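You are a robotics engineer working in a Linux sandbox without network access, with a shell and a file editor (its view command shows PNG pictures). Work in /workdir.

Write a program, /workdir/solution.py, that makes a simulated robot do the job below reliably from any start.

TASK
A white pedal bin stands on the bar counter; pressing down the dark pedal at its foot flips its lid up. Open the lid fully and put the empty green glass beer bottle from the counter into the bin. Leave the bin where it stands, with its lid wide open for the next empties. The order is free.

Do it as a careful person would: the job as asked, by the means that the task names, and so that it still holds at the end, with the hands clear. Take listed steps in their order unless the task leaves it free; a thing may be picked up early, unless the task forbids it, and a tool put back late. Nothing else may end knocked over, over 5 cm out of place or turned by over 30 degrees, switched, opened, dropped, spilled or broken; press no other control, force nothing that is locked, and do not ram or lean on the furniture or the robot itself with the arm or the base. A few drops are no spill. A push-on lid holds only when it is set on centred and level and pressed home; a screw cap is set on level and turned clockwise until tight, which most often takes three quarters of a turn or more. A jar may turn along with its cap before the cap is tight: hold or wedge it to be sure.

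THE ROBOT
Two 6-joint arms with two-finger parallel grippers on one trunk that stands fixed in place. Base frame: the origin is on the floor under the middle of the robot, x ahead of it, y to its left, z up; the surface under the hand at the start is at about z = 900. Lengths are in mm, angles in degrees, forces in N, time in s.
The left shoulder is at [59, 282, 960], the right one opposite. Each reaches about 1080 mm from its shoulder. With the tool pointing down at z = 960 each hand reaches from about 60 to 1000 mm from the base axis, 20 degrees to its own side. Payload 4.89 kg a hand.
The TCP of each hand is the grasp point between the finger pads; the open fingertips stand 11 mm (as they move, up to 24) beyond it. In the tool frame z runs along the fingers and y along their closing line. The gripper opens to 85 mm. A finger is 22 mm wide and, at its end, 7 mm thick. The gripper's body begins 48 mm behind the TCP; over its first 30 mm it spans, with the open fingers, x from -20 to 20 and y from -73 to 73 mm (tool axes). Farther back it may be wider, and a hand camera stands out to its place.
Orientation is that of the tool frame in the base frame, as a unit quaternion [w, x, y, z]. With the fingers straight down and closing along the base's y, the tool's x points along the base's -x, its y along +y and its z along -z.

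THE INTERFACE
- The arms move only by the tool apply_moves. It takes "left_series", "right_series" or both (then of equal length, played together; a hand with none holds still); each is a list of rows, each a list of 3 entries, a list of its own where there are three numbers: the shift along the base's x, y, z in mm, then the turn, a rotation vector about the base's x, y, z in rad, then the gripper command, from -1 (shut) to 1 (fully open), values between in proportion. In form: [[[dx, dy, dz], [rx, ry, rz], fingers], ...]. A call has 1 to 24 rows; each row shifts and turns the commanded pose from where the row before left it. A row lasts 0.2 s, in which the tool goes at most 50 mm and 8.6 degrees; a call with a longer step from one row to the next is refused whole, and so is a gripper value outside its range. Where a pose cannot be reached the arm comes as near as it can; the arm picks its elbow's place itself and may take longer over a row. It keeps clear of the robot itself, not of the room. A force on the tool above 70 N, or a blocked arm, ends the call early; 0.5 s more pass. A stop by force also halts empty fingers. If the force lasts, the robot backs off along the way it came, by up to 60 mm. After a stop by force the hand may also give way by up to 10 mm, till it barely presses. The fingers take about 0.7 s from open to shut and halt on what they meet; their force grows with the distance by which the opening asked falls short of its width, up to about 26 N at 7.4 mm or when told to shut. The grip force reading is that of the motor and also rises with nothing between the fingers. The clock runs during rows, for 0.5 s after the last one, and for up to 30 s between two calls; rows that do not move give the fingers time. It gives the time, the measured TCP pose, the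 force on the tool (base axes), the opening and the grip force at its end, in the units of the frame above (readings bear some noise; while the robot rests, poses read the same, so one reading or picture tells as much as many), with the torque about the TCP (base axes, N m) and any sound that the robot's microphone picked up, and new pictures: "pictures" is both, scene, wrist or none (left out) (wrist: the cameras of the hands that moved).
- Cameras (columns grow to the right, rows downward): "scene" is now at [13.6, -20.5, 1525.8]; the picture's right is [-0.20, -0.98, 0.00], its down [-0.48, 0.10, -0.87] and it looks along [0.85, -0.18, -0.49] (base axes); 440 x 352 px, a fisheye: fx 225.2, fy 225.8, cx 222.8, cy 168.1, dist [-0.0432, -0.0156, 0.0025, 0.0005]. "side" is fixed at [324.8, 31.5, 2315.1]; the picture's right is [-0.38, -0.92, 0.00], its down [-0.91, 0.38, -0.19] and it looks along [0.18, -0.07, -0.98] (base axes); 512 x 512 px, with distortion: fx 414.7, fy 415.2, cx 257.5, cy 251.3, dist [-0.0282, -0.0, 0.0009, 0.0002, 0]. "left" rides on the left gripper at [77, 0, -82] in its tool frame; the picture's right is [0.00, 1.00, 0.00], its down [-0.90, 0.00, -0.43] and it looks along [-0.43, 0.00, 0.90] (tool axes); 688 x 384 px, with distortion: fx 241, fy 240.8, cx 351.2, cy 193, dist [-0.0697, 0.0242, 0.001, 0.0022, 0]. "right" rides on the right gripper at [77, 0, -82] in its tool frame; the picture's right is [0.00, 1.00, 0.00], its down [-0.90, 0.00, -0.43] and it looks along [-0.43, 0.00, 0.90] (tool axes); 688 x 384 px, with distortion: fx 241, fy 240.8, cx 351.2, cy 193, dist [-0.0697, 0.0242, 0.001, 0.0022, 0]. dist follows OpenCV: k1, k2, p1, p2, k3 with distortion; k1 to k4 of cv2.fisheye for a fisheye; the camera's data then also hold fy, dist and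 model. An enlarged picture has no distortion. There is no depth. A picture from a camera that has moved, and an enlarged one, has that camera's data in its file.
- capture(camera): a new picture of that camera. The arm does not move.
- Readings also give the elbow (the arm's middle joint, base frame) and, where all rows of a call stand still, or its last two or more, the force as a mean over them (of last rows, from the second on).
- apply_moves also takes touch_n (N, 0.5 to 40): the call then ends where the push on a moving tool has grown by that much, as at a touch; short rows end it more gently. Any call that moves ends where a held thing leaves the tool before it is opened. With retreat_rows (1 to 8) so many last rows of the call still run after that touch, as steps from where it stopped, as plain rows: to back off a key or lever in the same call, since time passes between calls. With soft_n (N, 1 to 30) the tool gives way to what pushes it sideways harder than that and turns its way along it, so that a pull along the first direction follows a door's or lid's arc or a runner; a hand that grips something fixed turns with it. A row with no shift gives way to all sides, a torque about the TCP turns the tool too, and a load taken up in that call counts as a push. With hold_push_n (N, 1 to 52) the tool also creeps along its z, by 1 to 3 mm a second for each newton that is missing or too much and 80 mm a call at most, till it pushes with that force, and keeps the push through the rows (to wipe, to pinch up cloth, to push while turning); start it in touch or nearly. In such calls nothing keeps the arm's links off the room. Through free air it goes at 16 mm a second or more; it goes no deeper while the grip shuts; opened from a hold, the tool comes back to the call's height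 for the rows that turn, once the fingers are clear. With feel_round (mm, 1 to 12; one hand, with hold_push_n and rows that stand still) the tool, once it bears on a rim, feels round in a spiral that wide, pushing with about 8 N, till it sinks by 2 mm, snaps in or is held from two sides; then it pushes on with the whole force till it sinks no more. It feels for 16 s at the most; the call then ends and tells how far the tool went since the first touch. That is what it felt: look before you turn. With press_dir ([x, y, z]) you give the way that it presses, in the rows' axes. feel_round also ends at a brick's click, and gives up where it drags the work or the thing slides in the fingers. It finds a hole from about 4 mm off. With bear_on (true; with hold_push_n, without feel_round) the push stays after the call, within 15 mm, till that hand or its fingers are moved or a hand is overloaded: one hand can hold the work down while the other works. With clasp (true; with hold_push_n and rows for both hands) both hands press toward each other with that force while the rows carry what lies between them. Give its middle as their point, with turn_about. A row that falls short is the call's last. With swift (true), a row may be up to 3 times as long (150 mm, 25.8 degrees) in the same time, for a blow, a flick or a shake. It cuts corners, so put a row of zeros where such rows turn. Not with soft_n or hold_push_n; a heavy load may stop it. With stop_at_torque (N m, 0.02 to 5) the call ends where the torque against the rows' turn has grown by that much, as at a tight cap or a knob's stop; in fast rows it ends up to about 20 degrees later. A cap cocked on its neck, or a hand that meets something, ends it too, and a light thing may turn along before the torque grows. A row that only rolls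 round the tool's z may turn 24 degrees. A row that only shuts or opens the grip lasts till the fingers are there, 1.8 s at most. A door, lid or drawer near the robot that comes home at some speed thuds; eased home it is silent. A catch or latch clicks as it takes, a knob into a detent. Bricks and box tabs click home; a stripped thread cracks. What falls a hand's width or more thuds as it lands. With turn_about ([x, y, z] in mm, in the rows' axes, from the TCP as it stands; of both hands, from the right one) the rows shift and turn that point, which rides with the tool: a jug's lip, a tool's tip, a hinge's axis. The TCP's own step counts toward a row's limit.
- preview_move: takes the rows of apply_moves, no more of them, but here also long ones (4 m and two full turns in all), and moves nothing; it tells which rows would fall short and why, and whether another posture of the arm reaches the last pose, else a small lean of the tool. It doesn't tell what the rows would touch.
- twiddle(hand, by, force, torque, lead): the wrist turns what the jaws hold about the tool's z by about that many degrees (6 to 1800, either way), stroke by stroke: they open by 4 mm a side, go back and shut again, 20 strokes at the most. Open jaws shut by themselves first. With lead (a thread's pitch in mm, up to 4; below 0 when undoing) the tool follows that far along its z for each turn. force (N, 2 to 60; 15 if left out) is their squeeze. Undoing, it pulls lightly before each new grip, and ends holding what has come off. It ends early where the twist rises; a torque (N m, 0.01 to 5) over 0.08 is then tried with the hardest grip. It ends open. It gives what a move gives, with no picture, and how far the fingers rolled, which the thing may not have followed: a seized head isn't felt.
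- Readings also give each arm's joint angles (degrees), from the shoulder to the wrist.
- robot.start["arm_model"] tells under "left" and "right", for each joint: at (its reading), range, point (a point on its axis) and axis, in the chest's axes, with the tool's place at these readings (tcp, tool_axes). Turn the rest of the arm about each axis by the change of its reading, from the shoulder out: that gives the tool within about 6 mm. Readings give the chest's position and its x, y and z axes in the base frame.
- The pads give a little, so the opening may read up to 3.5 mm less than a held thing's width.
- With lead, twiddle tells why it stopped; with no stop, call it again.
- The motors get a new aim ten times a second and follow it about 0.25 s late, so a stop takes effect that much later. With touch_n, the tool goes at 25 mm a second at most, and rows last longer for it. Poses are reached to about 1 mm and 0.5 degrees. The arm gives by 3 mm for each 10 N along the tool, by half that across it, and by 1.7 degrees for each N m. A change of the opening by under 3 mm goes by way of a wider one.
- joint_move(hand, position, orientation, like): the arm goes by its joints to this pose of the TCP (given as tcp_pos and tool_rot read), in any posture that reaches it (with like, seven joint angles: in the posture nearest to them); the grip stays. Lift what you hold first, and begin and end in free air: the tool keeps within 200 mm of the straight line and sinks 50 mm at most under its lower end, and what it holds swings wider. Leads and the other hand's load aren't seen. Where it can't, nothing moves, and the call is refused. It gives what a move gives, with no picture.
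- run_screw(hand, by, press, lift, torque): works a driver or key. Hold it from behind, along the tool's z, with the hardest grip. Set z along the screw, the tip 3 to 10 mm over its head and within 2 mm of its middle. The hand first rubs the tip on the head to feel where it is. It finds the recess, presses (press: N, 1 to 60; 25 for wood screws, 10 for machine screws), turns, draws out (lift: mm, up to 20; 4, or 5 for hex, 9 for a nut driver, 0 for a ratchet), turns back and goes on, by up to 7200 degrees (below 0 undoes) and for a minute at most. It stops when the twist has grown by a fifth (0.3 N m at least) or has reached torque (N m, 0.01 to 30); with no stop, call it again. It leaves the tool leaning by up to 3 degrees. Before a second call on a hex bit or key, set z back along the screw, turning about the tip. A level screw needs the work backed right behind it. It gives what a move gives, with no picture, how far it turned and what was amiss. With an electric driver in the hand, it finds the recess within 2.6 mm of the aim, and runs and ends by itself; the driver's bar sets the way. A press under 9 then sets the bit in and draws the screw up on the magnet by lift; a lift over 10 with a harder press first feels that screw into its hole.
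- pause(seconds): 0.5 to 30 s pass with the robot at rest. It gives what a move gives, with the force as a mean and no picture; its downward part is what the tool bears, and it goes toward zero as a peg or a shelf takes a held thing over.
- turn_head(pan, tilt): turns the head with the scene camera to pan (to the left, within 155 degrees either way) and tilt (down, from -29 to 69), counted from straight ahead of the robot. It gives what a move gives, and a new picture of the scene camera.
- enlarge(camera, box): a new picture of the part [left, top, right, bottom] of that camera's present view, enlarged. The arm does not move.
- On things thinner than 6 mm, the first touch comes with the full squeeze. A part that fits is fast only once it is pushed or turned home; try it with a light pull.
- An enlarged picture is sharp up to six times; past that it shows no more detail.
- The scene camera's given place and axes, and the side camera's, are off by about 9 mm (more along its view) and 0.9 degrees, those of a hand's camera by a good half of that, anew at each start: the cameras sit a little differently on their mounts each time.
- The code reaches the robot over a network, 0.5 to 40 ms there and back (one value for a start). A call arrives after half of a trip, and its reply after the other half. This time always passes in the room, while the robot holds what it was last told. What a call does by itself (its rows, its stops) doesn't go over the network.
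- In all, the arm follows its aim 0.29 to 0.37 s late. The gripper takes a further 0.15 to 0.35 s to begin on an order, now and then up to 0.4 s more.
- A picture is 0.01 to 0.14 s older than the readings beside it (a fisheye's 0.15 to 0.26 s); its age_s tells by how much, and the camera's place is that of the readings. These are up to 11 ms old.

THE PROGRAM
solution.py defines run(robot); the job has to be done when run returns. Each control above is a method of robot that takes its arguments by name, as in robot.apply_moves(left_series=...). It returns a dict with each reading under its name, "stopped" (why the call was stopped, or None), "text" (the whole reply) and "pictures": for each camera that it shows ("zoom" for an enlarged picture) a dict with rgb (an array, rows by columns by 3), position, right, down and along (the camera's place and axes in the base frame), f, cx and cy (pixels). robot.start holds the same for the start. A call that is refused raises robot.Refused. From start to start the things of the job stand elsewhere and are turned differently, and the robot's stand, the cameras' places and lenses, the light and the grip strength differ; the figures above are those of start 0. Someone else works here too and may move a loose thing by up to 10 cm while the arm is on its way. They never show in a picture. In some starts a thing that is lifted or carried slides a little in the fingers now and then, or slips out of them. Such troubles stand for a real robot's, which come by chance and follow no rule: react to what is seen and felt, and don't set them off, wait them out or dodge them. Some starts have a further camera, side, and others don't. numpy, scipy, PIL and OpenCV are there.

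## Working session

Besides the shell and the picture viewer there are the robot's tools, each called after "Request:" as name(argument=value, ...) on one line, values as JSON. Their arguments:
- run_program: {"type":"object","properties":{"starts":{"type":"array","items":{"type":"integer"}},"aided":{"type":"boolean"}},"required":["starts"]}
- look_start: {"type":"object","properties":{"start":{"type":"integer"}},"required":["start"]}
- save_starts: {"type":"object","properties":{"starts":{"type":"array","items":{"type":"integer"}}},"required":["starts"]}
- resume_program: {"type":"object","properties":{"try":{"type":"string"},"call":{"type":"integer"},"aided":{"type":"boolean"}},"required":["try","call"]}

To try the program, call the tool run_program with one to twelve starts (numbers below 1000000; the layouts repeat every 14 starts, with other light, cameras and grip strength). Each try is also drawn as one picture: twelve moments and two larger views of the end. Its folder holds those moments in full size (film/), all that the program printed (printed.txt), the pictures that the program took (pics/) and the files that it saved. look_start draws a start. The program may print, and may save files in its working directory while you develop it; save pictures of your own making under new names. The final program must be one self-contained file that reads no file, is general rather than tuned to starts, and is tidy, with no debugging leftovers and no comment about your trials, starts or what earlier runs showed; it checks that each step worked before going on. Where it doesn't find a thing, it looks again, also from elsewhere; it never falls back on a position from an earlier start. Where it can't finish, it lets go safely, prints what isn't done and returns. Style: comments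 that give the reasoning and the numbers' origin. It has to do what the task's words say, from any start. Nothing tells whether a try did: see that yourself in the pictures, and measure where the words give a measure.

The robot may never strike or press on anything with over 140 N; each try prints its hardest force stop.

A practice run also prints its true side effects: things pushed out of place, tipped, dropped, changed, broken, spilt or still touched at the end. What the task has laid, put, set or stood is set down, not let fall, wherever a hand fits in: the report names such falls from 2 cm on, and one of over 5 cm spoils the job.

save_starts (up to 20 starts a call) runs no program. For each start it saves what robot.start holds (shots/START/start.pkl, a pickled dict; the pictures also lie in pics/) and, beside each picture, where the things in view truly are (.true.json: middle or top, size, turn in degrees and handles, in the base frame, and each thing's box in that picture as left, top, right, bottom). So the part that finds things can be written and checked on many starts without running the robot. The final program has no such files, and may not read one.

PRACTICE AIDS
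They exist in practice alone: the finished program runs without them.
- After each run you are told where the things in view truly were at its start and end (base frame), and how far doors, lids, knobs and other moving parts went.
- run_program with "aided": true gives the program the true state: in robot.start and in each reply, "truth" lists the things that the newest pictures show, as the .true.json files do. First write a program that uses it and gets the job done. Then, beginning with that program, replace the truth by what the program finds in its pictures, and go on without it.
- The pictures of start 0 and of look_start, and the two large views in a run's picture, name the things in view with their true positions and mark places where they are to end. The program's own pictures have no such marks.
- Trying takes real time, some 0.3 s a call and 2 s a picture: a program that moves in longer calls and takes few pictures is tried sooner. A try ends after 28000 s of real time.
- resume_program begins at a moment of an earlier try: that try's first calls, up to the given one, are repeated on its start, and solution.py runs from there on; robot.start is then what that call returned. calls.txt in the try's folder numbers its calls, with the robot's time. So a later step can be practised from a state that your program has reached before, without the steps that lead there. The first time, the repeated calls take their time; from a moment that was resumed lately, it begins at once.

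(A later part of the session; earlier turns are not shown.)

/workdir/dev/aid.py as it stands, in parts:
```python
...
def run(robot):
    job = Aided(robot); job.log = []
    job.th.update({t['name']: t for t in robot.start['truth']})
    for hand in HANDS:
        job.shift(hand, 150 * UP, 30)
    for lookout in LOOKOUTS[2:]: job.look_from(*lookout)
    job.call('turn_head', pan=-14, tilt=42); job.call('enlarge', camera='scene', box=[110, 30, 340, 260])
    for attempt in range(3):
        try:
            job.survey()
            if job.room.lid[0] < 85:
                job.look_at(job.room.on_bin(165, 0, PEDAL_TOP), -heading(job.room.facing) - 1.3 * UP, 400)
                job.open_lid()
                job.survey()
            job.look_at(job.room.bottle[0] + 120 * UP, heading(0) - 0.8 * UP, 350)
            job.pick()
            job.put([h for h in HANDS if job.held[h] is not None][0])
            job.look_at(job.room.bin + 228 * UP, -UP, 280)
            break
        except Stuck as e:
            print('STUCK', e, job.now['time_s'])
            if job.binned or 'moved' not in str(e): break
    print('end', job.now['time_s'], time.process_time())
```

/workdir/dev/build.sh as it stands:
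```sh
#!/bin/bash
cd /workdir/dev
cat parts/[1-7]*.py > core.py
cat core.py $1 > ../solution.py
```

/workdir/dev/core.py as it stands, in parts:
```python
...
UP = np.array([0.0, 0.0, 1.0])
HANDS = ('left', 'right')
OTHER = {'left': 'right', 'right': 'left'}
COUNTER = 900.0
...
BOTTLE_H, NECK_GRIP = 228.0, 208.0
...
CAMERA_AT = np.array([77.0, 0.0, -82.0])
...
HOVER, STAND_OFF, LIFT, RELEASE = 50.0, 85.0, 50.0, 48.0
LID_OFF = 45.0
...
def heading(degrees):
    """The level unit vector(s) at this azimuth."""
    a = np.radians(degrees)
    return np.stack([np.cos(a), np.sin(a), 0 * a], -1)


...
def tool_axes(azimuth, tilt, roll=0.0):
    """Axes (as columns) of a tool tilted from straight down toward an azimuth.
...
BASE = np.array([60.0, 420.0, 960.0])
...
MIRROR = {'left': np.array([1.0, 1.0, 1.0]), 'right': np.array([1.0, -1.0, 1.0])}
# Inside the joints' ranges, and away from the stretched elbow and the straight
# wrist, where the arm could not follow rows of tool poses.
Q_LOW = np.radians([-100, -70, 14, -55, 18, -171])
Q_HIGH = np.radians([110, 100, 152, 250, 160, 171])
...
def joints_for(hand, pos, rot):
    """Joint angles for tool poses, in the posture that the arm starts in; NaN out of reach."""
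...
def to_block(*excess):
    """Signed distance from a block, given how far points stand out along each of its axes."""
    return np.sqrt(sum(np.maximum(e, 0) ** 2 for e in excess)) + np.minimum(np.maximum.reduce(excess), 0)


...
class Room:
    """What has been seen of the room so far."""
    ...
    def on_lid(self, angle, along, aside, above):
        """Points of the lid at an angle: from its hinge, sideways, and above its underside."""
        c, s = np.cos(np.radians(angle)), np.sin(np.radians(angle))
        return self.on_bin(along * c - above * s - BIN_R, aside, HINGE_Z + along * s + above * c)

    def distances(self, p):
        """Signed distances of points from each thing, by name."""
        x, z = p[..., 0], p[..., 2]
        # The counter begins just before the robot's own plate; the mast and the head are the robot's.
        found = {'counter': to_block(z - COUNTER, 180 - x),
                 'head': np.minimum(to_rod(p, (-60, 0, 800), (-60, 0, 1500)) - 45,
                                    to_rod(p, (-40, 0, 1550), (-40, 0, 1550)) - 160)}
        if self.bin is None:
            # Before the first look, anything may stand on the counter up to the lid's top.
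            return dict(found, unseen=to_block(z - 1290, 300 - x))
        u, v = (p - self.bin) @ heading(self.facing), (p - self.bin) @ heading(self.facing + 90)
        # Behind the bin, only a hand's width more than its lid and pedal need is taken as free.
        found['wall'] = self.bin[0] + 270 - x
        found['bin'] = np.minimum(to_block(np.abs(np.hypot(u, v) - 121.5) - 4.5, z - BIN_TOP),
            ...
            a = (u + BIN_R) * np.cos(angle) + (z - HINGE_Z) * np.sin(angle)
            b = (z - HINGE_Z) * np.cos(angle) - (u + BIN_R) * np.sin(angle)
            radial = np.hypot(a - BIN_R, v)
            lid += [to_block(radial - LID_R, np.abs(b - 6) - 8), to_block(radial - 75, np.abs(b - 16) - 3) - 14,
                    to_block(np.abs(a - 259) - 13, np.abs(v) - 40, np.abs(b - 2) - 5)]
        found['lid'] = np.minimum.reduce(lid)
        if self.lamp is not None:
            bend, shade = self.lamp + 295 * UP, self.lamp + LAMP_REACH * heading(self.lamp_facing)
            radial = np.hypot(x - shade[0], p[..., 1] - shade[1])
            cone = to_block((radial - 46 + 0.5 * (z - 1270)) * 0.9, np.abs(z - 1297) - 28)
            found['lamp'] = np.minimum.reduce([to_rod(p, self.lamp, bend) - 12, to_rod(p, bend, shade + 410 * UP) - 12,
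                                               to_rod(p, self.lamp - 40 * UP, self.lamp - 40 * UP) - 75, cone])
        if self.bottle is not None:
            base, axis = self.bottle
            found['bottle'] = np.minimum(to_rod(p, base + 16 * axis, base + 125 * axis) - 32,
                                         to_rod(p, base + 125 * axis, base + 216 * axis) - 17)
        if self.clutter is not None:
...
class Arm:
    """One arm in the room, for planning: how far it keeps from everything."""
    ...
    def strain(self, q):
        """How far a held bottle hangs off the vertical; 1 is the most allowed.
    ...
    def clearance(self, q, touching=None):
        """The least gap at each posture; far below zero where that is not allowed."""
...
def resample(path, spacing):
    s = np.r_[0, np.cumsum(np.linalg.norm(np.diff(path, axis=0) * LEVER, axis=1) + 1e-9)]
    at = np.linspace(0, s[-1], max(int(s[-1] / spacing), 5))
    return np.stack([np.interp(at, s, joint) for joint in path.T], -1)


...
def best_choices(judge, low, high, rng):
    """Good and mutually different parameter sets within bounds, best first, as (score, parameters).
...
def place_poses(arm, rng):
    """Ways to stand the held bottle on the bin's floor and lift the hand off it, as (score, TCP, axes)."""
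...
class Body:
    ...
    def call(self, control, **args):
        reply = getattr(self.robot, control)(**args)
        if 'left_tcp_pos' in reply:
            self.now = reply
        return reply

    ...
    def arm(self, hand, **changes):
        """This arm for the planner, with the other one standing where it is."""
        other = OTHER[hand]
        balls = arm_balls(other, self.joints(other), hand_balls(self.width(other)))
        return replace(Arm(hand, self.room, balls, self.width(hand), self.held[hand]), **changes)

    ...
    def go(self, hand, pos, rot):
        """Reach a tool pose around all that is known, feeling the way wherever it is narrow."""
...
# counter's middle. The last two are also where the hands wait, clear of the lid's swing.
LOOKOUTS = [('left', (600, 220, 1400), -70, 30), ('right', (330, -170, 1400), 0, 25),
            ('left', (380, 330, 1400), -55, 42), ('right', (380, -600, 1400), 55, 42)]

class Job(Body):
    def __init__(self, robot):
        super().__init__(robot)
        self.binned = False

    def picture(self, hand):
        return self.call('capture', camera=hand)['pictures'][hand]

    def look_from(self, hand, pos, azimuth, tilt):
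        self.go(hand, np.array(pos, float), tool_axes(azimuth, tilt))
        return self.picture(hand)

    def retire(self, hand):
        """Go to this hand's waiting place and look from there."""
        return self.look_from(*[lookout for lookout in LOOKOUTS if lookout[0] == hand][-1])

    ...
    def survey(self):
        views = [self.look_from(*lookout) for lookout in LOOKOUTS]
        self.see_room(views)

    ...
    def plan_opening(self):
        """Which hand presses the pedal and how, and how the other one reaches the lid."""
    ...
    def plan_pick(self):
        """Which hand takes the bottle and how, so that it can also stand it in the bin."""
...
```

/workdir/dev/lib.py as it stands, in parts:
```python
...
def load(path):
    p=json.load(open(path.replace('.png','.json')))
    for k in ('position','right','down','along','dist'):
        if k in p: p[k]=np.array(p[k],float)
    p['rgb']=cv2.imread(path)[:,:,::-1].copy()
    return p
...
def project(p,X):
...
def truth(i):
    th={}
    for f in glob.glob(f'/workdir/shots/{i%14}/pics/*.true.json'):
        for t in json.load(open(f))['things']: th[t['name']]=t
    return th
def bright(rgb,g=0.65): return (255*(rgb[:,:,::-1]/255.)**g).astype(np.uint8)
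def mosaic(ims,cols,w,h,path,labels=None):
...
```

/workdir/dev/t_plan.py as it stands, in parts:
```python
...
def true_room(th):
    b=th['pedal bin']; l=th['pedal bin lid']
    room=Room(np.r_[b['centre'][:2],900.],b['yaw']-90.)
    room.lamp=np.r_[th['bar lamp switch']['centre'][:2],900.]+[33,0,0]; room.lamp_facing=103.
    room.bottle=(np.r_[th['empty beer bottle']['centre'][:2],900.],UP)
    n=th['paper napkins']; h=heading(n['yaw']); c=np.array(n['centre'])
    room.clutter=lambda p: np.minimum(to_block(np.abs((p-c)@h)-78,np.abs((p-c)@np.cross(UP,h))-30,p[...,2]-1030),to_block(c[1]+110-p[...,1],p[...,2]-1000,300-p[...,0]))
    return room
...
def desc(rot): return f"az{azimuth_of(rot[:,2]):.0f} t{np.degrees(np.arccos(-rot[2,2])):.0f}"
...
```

Request:
resume_program(try="008_start2", call=2, aided=true)

```text
start 2: the program ran to its end; ended at 30 s after 16 calls; force stops 0; side effects: pressed on bar counter with the arm or base; picture: runs/012_start2/film.png
truly, at the start (base frame, mm): pedal bin lid middle [750.0, -100.0, 1263.0], turned to -0.0 degrees (shut 0.0, open 94.0); empty beer bottle middle [431.0, -414.0, 1014.0], turned -37.0 degrees; pedal bin middle [751.0, -100.0, 1072.0], turned -90.0 degrees; paper cup middle [572.0, 352.0, 933.0], turned -90.0 degrees; yellow token tin lid middle [467.0, 479.0, 969.0], turned to -0.0 degrees (shut 0.0, open 95.0); olive money case lid middle [628.0, 471.0, 979.0], turned to -0.0 degrees (shut 0.0, open 95.0); order pad middle [442.0, 227.0, 904.0], turned -110.0 degrees; cream bowl middle [668.0, 276.0, 928.0], turned -90.0 degrees; marker pen middle [578.0, 166.0, 909.0], turned 5.0 degrees; pedal middle [601.0, -100.0, 939.0], turned to -0.0 degrees (shut 0.0, open 6.0); bar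 lamp switch middle [640.0, -421.0, 919.0], turned to 10.0 degrees (shut -10.0, open 10.0); paper napkins middle [688.0, 100.0, 966.0], turned -70.0 degrees; yellow token tin middle [468.0, 479.0, 930.0], turned -86.0 degrees; olive money case middle [629.0, 471.0, 935.0], turned -86.0 degrees; sticky notes middle [534.0, 64.0, 905.0], turned -80.0 degrees; napkin holder middle [688.0, 100.0, 947.0], turned -70.0 degrees
truly, at the end (base frame, mm): pedal bin lid middle [750.0, -100.0, 1263.0], turned to -0.0 degrees (shut 0.0, open 94.0); empty beer bottle middle [431.0, -414.0, 1014.0], turned -37.0 degrees; pedal bin middle [751.0, -100.0, 1072.0], turned -90.0 degrees
truly, parts that move: pedal bin lid turns from 0 (shut) to 94 (open) degrees: -0 at the start, -0 to -0 on the way, -0 at the end; yellow token tin lid turns from 0 (shut) to 95 (open) degrees: -0 at the start, -0 to -0 on the way, -0 at the end; olive money case lid turns from 0 (shut) to 95 (open) degrees: -0 at the start, -0 to -0 on the way, -0 at the end; pedal turns from 0 (shut) to 6 (open) degrees: -0 at the start, -0 to -0 on the way, -0 at the end; bar lamp switch turns from -10 (shut) to 10 (open) degrees: 10 at the start, 10 to 10 on the way, 10 at the end
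13 16.0 6.9 every row is in reach
    stopped in row 11 (left hand): the arm was blocked; the commanded pose is now the measured one 2.6 [-31.9, -18.0, 0.0, 67.4, 42.7, 61.3, -72.9]
STUCK 40
10 17.1 6.4 every row is in reach
    None 2.7 [0.5, 5.5, 0.0, 47.1, 52.8, 90.0, 0.3]
17 14.1 5.0 every row is in reach
    stopped in row 13 (left hand): the arm was blocked; the commanded pose is now the measured one 3.2 [-31.9, -18.0, 0.0, 67.3, 42.4, 61.3, -73.1]
STUCK 30
12 12.2 5.1 every row is in reach
    None 3.1 [0.5, 5.6, 0.0, 47.0, 52.7, 89.9, -0.1]
24 11.0 3.4 every row is in reach
    stopped in row 18 (left hand): the arm was blocked; the commanded pose is now the measured one 4.1 [-31.9, -18.0, 0.0, 67.4, 42.6, 61.3, -73.0]
STUCK 20
17 6.7 3.4 every row is in reach
    None 4.1 [0.5, 5.7, 0.0, 46.7, 52.4, 90.1, 0.6]
13 16.0 6.9 every row is in reach
    stopped in row 11 (left hand): the arm was blocked; the commanded pose is now the measured one 4.3 [-32.6, -18.9, 0.0, 68.1, 42.6, 60.5, -74.9]
STUCK 40
10 17.5 6.6 every row is in reach
    stopped in row 2 (left hand): the arm was blocked (upper arm on something outside); the commanded pose is now the measured one 0.9 [-32.4, -19.0, 0.0, 68.2, 42.8, 60.5, -74.7]
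STUCK 40
```

```bash
cd /workdir/dev; cat > ../solution.py <<'EOF'
def run(robot):
    robot.turn_head(pan=50, tilt=65)
    robot.enlarge(camera='scene', box=[110,60,330,280])
    robot.turn_head(pan=-50, tilt=65)
    robot.enlarge(camera='scene', box=[110,60,330,280])
EOF
```

```text
(no output)
```

Request:
resume_program(try="008_start2", call=3, aided=true)

```text
start 2: the program ran to its end; ended at 11 s after 4 calls; force stops 0; side effects: none; picture: runs/013_start2/film.png
truly, at the start (base frame, mm): pedal bin lid middle [750.0, -100.0, 1263.0], turned to -0.0 degrees (shut 0.0, open 94.0); empty beer bottle middle [431.0, -414.0, 1014.0], turned -37.0 degrees; pedal bin middle [751.0, -100.0, 1072.0], turned -90.0 degrees; paper cup middle [572.0, 352.0, 933.0], turned -90.0 degrees; yellow token tin lid middle [467.0, 479.0, 969.0], turned to -0.0 degrees (shut 0.0, open 95.0); olive money case lid middle [628.0, 471.0, 979.0], turned to -0.0 degrees (shut 0.0, open 95.0); order pad middle [442.0, 227.0, 904.0], turned -110.0 degrees; cream bowl middle [668.0, 276.0, 928.0], turned -90.0 degrees; marker pen middle [578.0, 166.0, 909.0], turned 5.0 degrees; pedal middle [601.0, -100.0, 939.0], turned to -0.0 degrees (shut 0.0, open 6.0); bar lamp switch middle [640.0, -421.0, 919.0], turned to 10.0 degrees (shut -10.0, open 10.0); paper napkins middle [688.0, 100.0, 966.0], turned -70.0 degrees; yellow token tin middle [468.0, 479.0, 930.0], turned -86.0 degrees; olive money case middle [629.0, 471.0, 935.0], turned -86.0 degrees; sticky notes middle [534.0, 64.0, 905.0], turned -80.0 degrees; napkin holder middle [688.0, 100.0, 947.0], turned -70.0 degrees
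truly, at the end (base frame, mm): pedal bin lid middle [750.0, -100.0, 1263.0], turned to -0.0 degrees (shut 0.0, open 94.0); empty beer bottle middle [431.0, -414.0, 1014.0], turned -37.0 degrees; pedal bin middle [751.0, -100.0, 1072.0], turned -90.0 degrees
truly, parts that move: pedal bin lid turns from 0 (shut) to 94 (open) degrees: -0 at the start, -0 to -0 on the way, -0 at the end; yellow token tin lid turns from 0 (shut) to 95 (open) degrees: -0 at the start, -0 to -0 on the way, -0 at the end; olive money case lid turns from 0 (shut) to 95 (open) degrees: -0 at the start, -0 to -0 on the way, -0 at the end; pedal turns from 0 (shut) to 6 (open) degrees: -0 at the start, -0 to -0 on the way, -0 at the end; bar lamp switch turns from -10 (shut) to 10 (open) degrees: 10 at the start, 10 to 10 on the way, 10 at the end
```

```bash
cd /workdir/dev; python3 -c "
from lib import *
from core import *
fs=sorted(glob.glob('../runs/013_start2/pics/*.png')); fs=[f for f in fs if '000' not in f]; print(fs)
ims=[]
for f in fs:
  p=load(f); im=cv2.resize(bright(p['rgb'],0.55),None,fx=2,fy=2)
  for x in (150,200,250):
    for y in range(-600,700,25):
      u=project(p,[x,y,900])*2+.5; cv2.circle(im,tuple(u.astype(int).tolist()),2,(0,0,255) if x==200 else (0,255,0),-1)
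  a=np.radians(-31.9); inw=np.array([-np.sin(a),-np.cos(a),0])
  for L in (100,150,200,250):
      u=project(p,BASE+L*inw)*2+.5; cv2.circle(im,tuple(u.astype(int).tolist()),3,(255,0,255),-1)
      u=project(p,BASE*[1,-1,1]+[0,L,0])*2+.5; cv2.circle(im,tuple(u.astype(int).tolist()),3,(255,0,255),-1)
  ims.append(im)
mosaic(ims,2,880,880,'m.png')
"
```

```text
['../runs/013_start2/pics/005_scene.png', '../runs/013_start2/pics/006_zoom.png', '../runs/013_start2/pics/007_scene.png', '../runs/013_start2/pics/008_zoom.png']
```

View /workdir/dev/m.png

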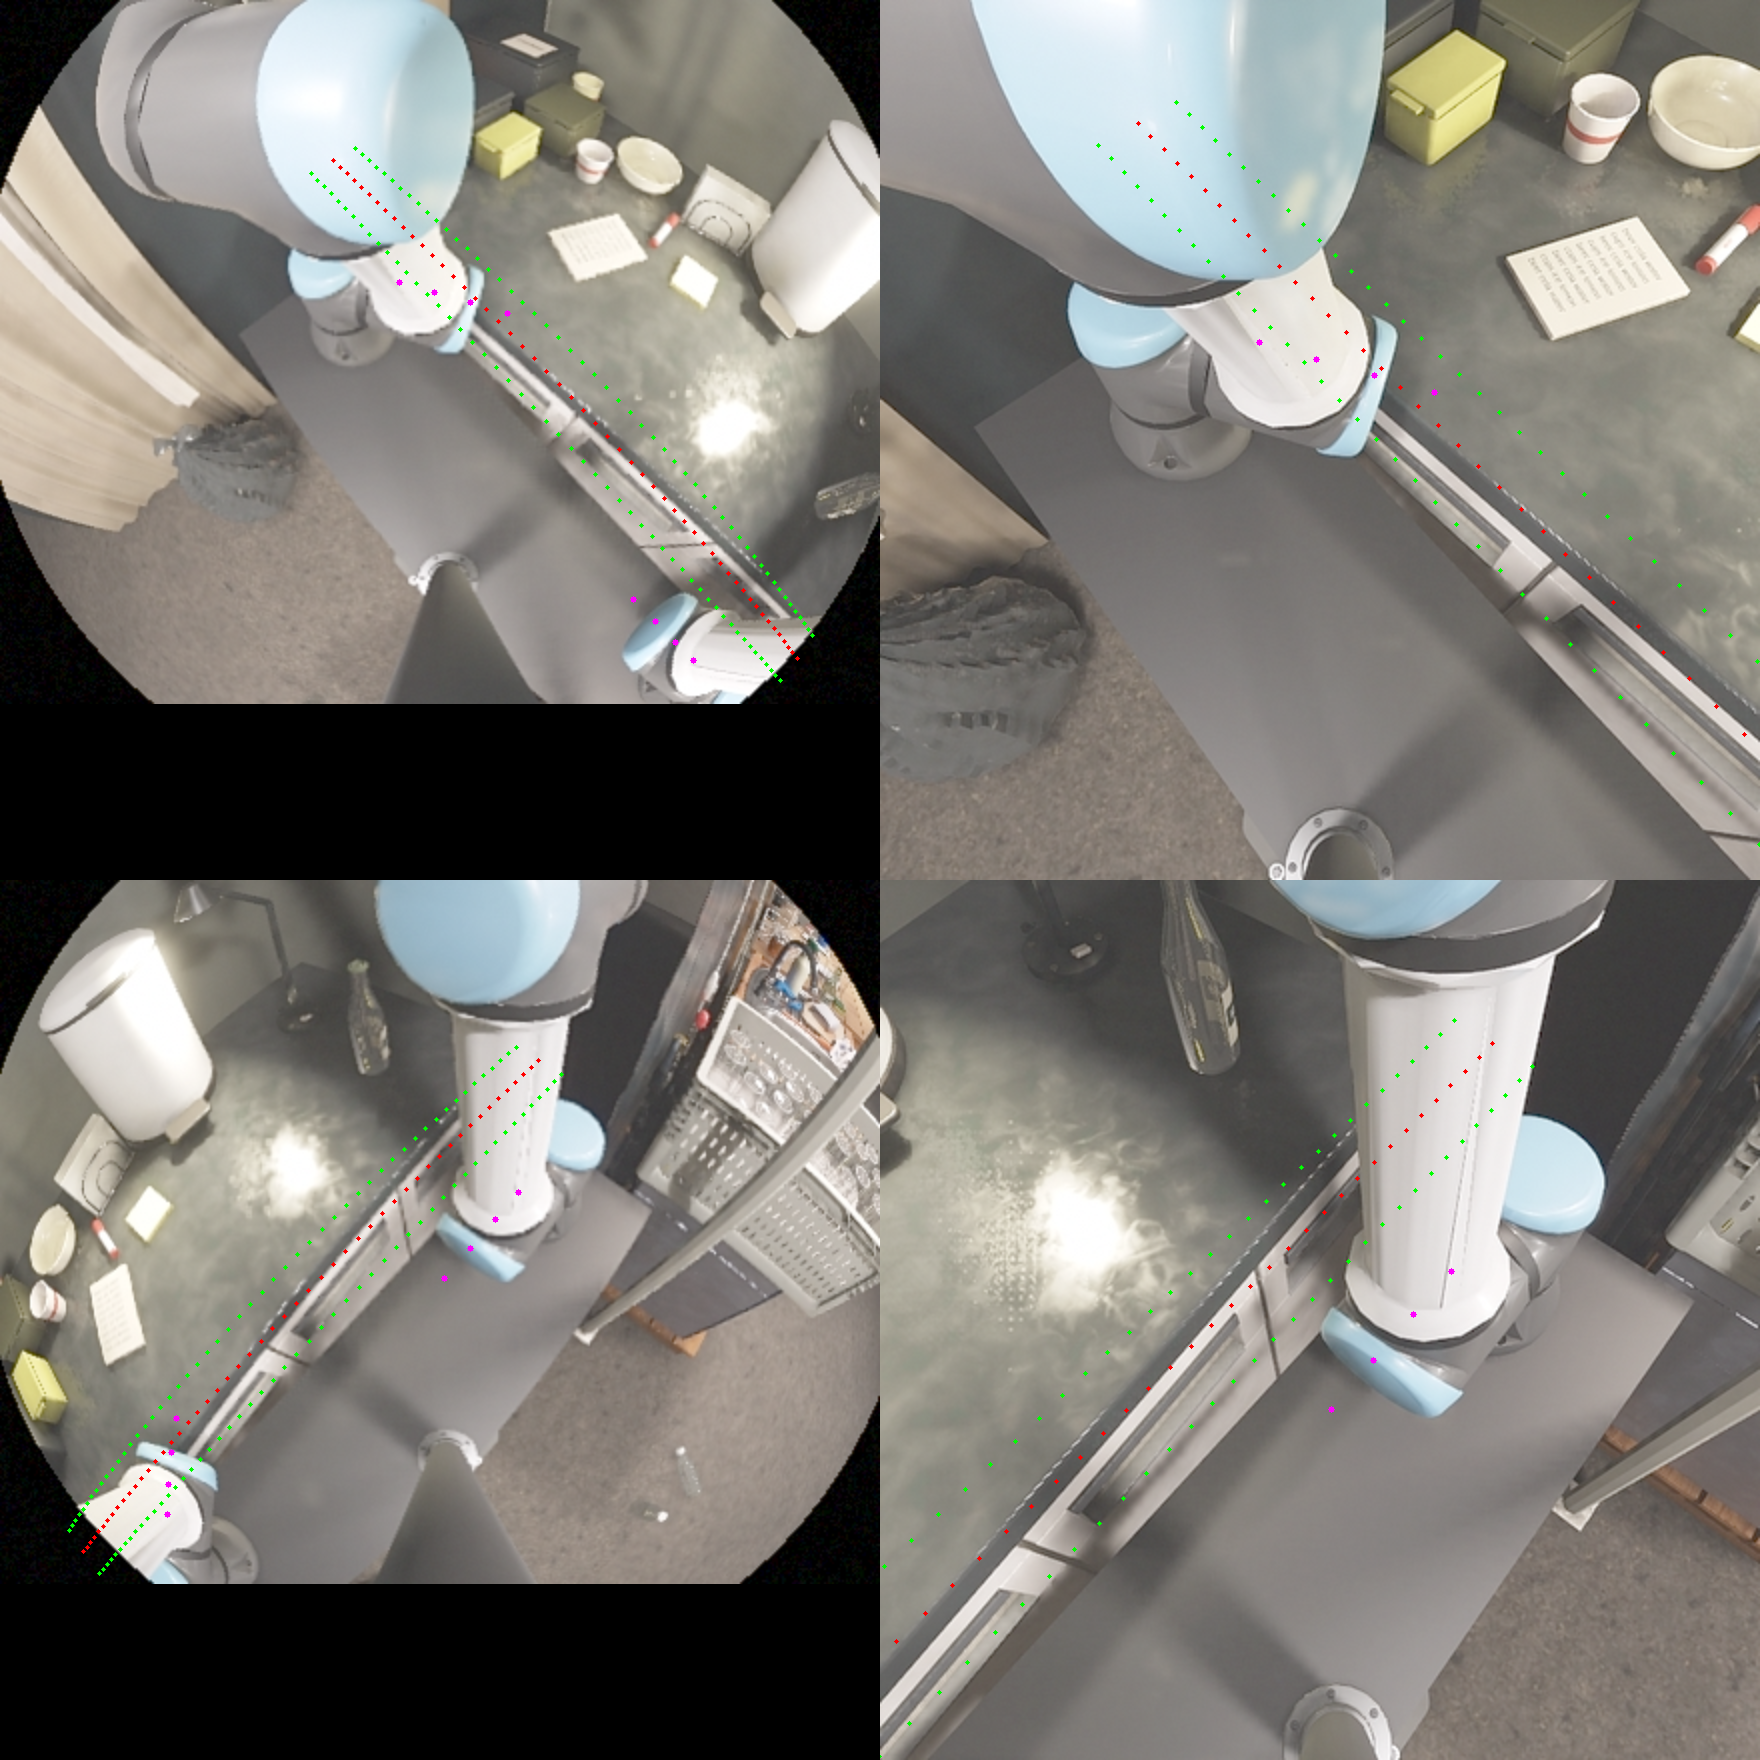

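```bash
cd /workdir/dev; python3 - <<'EOF'
p='parts/20_arm.py'; s=open(p).read()
s=s.replace("""# wrist, where the arm could not follow rows of tool poses.
Q_LOW = np.radians([-100,""","""# wrist, where the arm could not follow rows of tool poses. Swung outward by 30
# degrees, the shoulder's housing would reach the edge of the counter.
Q_LOW = np.radians([-24,""")
open(p,'w').write(s)
p='parts/30_room.py'; s=open(p).read()
s=s.replace("""        x, z = p[..., 0], p[..., 2]
        # The counter begins just before the robot's own plate; the mast and the head are the robot's.
        found = {'counter': to_block(z - COUNTER, 180 - x),
""","""        x, y, z = np.moveaxis(p, -1, 0)
        # The booth, with room for the robot's stand to differ: the counter just before the robot's plate,
        # tent poles behind, a curtain on the left and a partition on the right.
        found = {'counter': to_block(z - COUNTER, 180 - x),
                 'booth': np.minimum.reduce([x + 160, 760 - y, to_block(x - 200, y + 610)]),
""").replace("p[..., 1] - shade[1]","y - shade[1]")
open(p,'w').write(s)
EOF
./build.sh aid.py; cat > t_look.py <<'EOF'
from core import *
from t_plan import true_room, truth, desc
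np.set_printoptions(suppress=True)
rooms=[true_room(truth(i)) for i in range(14)]
pts=[]
for r in rooms:
    pts+=[r.bin+128*heading(a)+z*UP for a in (0,90,180,270) for z in (20,360)]+[r.bottle[0]+z*UP for z in (0,0,228,228)]+[r.lamp,r.lamp+400*UP+153*heading(103)]
pts+=[[x,y,z] for x in (270,400,550) for y in (-520,-300,-100,150) for z in (900,1130)]*2
pts=np.array(pts,float)
C=np.array([[0,1,0],[-.903,0,-.43],[-.43,0,.903]])
def cover(tcp,rot):
    c=np.einsum('nkj,nji->nki',pts[None]-tcp[:,None],rot)-CAMERA_AT; c=c@C.T
    u=c[...,0]/np.maximum(c[...,2],1)*230; v=c[...,1]/np.maximum(c[...,2],1)*235+193
    return ((abs(u)<330)&(v>8)&(v<225+np.maximum(abs(u)-130,0)*0.55)).mean(1)
rng=np.random.default_rng(0)
far=(np.array([[0,0,3000.]]),np.array([1.]))
for hand,eye,wait in (('left',(330,300,1400),1),('left',(640,300,1400),0),('right',(250,-150,1400),0),('right',(380,-480,1400),1),('right',(560,-600,1400),0)):
    def judge(x,y,z,az,t,ro):
        tcp=np.c_[x,y,z]; rot=tool_axes(az,t,ro); q=joints_for(hand,tcp,rot)
        c=Arm(hand,Room(),far,85).clearance(q)
        for i in (0,1,3,11,12): c=np.minimum(c,Arm(hand,replace(rooms[i],lid=(0,35,68,94),clutter=None),far,85).clearance(q)-(50 if wait else 0))
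        lim=np.nan_to_num(np.degrees(np.minimum(q-Q_LOW,Q_HIGH-q)).min(1))
        return np.minimum(c,45)+100*cover(tcp,rot)-0.08*np.linalg.norm(tcp+rot@CAMERA_AT-eye,axis=1)+3*np.minimum(lim,5)-0.03*abs(ro)
    f=best_choices(judge,(eye[0]-150,eye[1]-150,1300,-180,0,-180),(eye[0]+200,eye[1]+200,1500,180,70,180),rng)
    for s,c in f[:3]:
        rot=tool_axes(*c[3:]); print(hand,round(s),c.round(),'cover',cover(c[None,:3],rot[None]).round(2),'eye',(c[:3]+rot@CAMERA_AT).round(),np.degrees(joints_for(hand,c[:3],rot)).round())
EOF
python3 t_look.py
```

```text
left 145 [ 368.  235. 1481.  -89.   29.   20.] cover [0.96] eye [ 392.  339. 1517.] [ -14.   -6.   41.   28.   61. -124.]
left 144 [ 296.  241. 1495.  -95.   28.    6.] cover [0.95] eye [ 314.  346. 1531.] [ -18.   -8.   36.   15.   64. -122.]
left 143 [ 393.  202. 1433.  -95.   37.    1.] cover [0.91] eye [ 405.  312. 1452.] [ -11.   -8.   55.   35.   55. -111.]
left 149 [ 597.  259. 1410.  -88.   43.   25.] cover [0.95] eye [ 626.  367. 1423.] [ -15.   14.   39.   41.   49. -133.]
left 148 [ 628.  182. 1403.  -85.   47.   21.] cover [0.89] eye [ 647.  293. 1408.] [  -8.   14.   44.   55.   44. -116.]
left 146 [ 629.  260. 1477.  -70.   47.   47.] cover [0.97] eye [ 648.  369. 1495.] [ -16.   13.   35.   53.   44. -131.]
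right 132 [ 319. -107. 1493.  -24.   29.   41.] cover [0.89] eye [ 256.  -24. 1536.] [ 47.   2.  38.  51. 117. 108.]
right 132 [ 330. -189. 1493.  -39.   19.   15.] cover [0.85] eye [ 267. -112. 1547.] [ 30.   0.  34.  41. 108.  83.]
right 131 [ 330. -111. 1435.  -29.   18.   50.] cover [0.85] eye [ 295.  -25. 1498.] [ 39.  -1.  48.  54. 107. 117.]
right 129 [ 322. -290. 1480.   89.   13.   -1.] cover [0.83] eye [ 322. -383. 1543.] [ -14.   -8.   38.   27.   77. -105.]
right 125 [ 330. -345. 1491.   41.    4.  -75.] cover [0.82] eye [ 360. -417. 1572.] [ -17.   -7.   35.   30.   87. -133.]
right 121 [ 341. -335. 1500.   58.    9.  109.] cover [0.88] eye [ 287. -285. 1585.] [-19.  -6.  31.  28.  82.  33.]
right 124 [ 522. -403. 1409.  123.   10.  -11.] cover [0.77] eye [ 583. -469. 1477.] [ -19.   14.   29.   35.   84. -153.]
right 121 [ 545. -401. 1363.  108.   12.  -27.] cover [0.74] eye [ 604. -470. 1429.] [ -19.    9.   44.   46.   80. -155.]
right 119 [ 498. -400. 1453.   15.    9. -124.] cover [0.79] eye [ 543. -455. 1541.] [ -19.    3.   39.   49.   85. -156.]
```

```bash
cd /workdir/dev; python3 - <<'EOF'
p='parts/70_job.py'; s=open(p).read()
a=s.index("LOOKOUTS = "); b=s.index("class Job")
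s=s[:a]+'''LOOKOUTS = [('left', (600, 260, 1410), (-88, 43, 25)), ('left', (370, 240, 1480), (-89, 29, 20)),
            ('right', (330, -130, 1450), (-29, 20, 45)), ('right', (530, -400, 1410), (120, 10, -10)),
            ('right', (325, -295, 1480), (89, 13, 0))]


'''+s[b:]
s=s.replace('''    def look_from(self, hand, pos, azimuth, tilt):
        self.go(hand, np.array(pos, float), tool_axes(azimuth, tilt))''','''    def look_from(self, hand, pos, angles):
        self.go(hand, np.array(pos, float), tool_axes(*angles))''')
open(p,'w').write(s)
p='aid.py'; s=open(p).read()
s=s.replace("    for lookout in LOOKOUTS[2:]: job.look_from(*lookout)\n","")
s=s.replace("    job.call('turn_head', pan=-14, tilt=42); job.call('enlarge', camera='scene', box=[110, 30, 340, 260])\n","")
s=s.replace('''            if job.room.lid[0] < 85:
''','''            if attempt == 0: job.call('turn_head', pan=-14, tilt=42); job.call('enlarge', camera='scene', box=[110, 30, 340, 260])
            if job.room.lid[0] < 85:
''')
open(p,'w').write(s)
EOF
./build.sh aid.py; cat > t_mock.py <<'EOF'
import core, sys, time
from core import *
from t_plan import true_room, truth, desc
np.set_printoptions(suppress=True)
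class Mock(Job):
    def __init__(s, room):
        class R: start={}
        super().__init__(R); s.room=room; s.p={h:(np.array([513,282,1380.])*MIRROR[h],tool_axes(0,0)) for h in HANDS}; s.log=[]
    def pose(s,h): return s.p[h]
    def joints(s,h): return joints_for(h,*s.p[h])
    def width(s,h): return 27 if s.held[h] is not None else s.opening[h]
    def fingers(s,h,o): s.opening[h]=o
    def picture(s,h): return None
    def trace(s,h,pos,rot,pace,touch_n=None): s.p[h]=(pos[-1],rot[-1]); return False
    def see_room(s,v): pass
    def check_bin(s,v): pass
def myroute(arm,a,b,rng,_r=route):
    t=time.time(); p=_r(arm,a,b,rng)
    if p is None: print('    route FAIL',arm.hand,round(time.time()-t,1))
    else:
        d=resample(p,8); c=arm.clearance(d).min()
        if c<22 or time.time()-t>3 or arm.held is not None: print(f'    route {arm.hand} len {len(d)*8} clear {c:.0f} strain {arm.strain(d).max():.2f} {time.time()-t:.1f}s')
    return p
core.route=myroute
if __name__=='__main__':
  for i in map(int,sys.argv[1:]):
    room=true_room(truth(i)); j=Mock(room); print('layout',i); t=time.time()
    try:
        j.survey()
        presser,tcp,rot,spot,lr=j.plan_opening(); pusher=OTHER[presser]; print('  open',presser,desc(rot),np.round(spot),desc(lr))
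        for h in HANDS: j.fingers(h,0)
        j.go(presser,tcp+HOVER*UP,rot); j.p[presser]=(tcp-30*UP,rot); room.lid=(68,); room.pedal_top=914
        j.go(pusher,room.on_lid(68,*spot,-LID_OFF)-24*lr[:,2],lr); room.lid=(94,); j.retire(pusher)
        j.p[presser]=(tcp+55*UP,rot); room.pedal_top=944; j.retire(presser)
        for h in HANDS: j.fingers(h,85)
        j.survey()
        h,rot=j.plan_pick(); neck=room.bottle[0]+NECK_GRIP*UP
        j.go(h,neck-STAND_OFF*rot[:,2],rot); j.p[h]=(neck+LIFT*UP,rot); j.held[h]=(-NECK_GRIP*rot[2],rot[2]); room.bottle=None
        sc,tcp,rot=place_poses(j.arm(h),j.rng)[0]; print('  place',round(sc),desc(rot))
        j.go(h,tcp+40*UP,rot); room.bottle=(tcp+rot@j.held[h][0],UP); j.held[h]=None; j.fingers(h,RELEASE); j.retire(h)
    except Stuck as e: print('  STUCK',e)
    print(f'  {time.time()-t:.0f}s',flush=True)
EOF
export OMP_NUM_THREADS=1 OPENBLAS_NUM_THREADS=1; python3 t_mock.py 0 1 2 3 4 5 6 > o1.txt 2>&1 & python3 t_mock.py 7 8 9 10 11 12 13 > o2.txt 2>&1; wait; cat o1.txt o2.txt
```

```text
layout 0
  open left az-96 t50 [ 159. -103.] az92 t74
    route FAIL right 5.3
    route left len 1136 clear 20 strain 0.58 1.8s
pick left 23 -30.0 -168.0
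  place 22 az-102 t30
    route left len 1136 clear 19 strain 0.59 1.3s
    route left len 1000 clear 6 strain 0.00 0.5s
  18s
layout 1
  open left az-103 t27 [185.   5.] az-49 t76
    route left len 952 clear 20 strain 0.63 4.2s
pick left 7 -40.0 162.0
  place 6 az-44 t40
    route left len 960 clear 20 strain 0.63 3.9s
    route left len 1248 clear 7 strain 0.00 0.6s
  14s
layout 2
  open left az8 t29 [203.  -0.] az8 t74
    route left len 680 clear 31 strain 0.62 1.3s
pick left 33 -30.0 -102.0
  place 32 az-83 t30
    route left len 688 clear 31 strain 0.63 1.8s
    route left len 1024 clear 6 strain 0.00 0.4s
  9s
layout 3
  open left az-11 t31 [212.   0.] az-5 t74
    route left len 768 clear 31 strain 0.71 0.7s
pick left 31 -15.0 48.0
  place 31 az50 t15
    route left len 800 clear 31 strain 0.72 0.9s
    route left len 888 clear 5 strain 0.00 0.4s
  12s
layout 4
  open left az-41 t33 [208.   0.] az1 t75
    route left len 1120 clear 3 strain 0.67 1.5s
pick left 33 -30.0 18.0
  place 32 az-85 t30
    route left len 1112 clear 3 strain 0.71 2.5s
    route left len 1016 clear 6 strain 0.00 0.5s
  12s
layout 5
  open left az-104 t45 [ 167. -100.] az95 t72
    route left len 1248 clear 22 strain 0.60 1.9s
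pick left 25 -30.0 -102.0
  place 24 az-122 t30
    route left len 1208 clear 20 strain 0.55 2.2s
    route left len 968 clear 6 strain 0.00 0.4s
  14s
layout 6
  open left az-44 t32 [208.   0.] az1 t75
    route left len 688 clear 29 strain 0.77 1.7s
pick left 31 -15.0 -84.0
  place 31 az-59 t15
    route left len 656 clear 29 strain 0.83 1.8s
    route left len 968 clear 5 strain 0.00 0.4s
  12s
layout 7
  open left az8 t29 [224.   0.] az21 t93
    route right len 816 clear 31 strain 0.70 1.4s
pick right 31 -15.0 -180.0
  place 31 az60 t15
    route right len 816 clear 31 strain 0.70 0.8s
    route right len 832 clear 5 strain 0.00 0.2s
  11s
layout 8
  open left az-67 t34 [231.  -0.] az2 t77
    route left len 936 clear 10 strain 0.68 1.9s
pick left 33 -30.0 60.0
  place 33 az-81 t30
    route left len 952 clear 10 strain 0.67 1.3s
    route left len 1040 clear 6 strain 0.00 0.4s
  10s
layout 9
  open right az60 t45 [208.   0.] az-12 t82
    route left len 696 clear 31 strain 0.83 1.0s
pick left 30 -15.0 -96.0
  place 31 az-53 t15
    route left len 696 clear 31 strain 0.85 1.5s
    route left len 1032 clear 5 strain 0.00 0.3s
  12s
layout 10
  open left az8 t29 [202.  -0.] az21 t73
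    route left len 624 clear 31 strain 0.70 1.1s
pick left 33 -30.0 -84.0
  place 32 az-82 t30
    route left len 592 clear 31 strain 0.71 0.7s
    route left len 1032 clear 6 strain 0.00 0.4s
  9s
layout 11
  open left az-69 t29 [199.   1.] az-49 t67
    route right len 1648 clear 17 strain 0.62 4.9s
pick right 19 -30.0 30.0
  place 19 az-76 t30
    route FAIL right 5.2
  STUCK there is no clear way for the right hand
  18s
layout 12
  open left az-48 t38 [220.  -0.] az5 t83
    route left len 656 clear 31 strain 0.74 1.7s
pick left 31 -15.0 -180.0
  place 31 az-61 t15
    route left len 688 clear 31 strain 0.68 1.8s
    route left len 992 clear 5 strain 0.00 0.4s
  12s
layout 13
  open left az8 t29 [206.  -0.] az4 t77
    route left len 1144 clear 31 strain 0.67 3.0s
pick left 34 -30.0 -114.0
  place 34 az44 t30
    route FAIL left 5.0
  STUCK there is no clear way for the left hand
  14s
```

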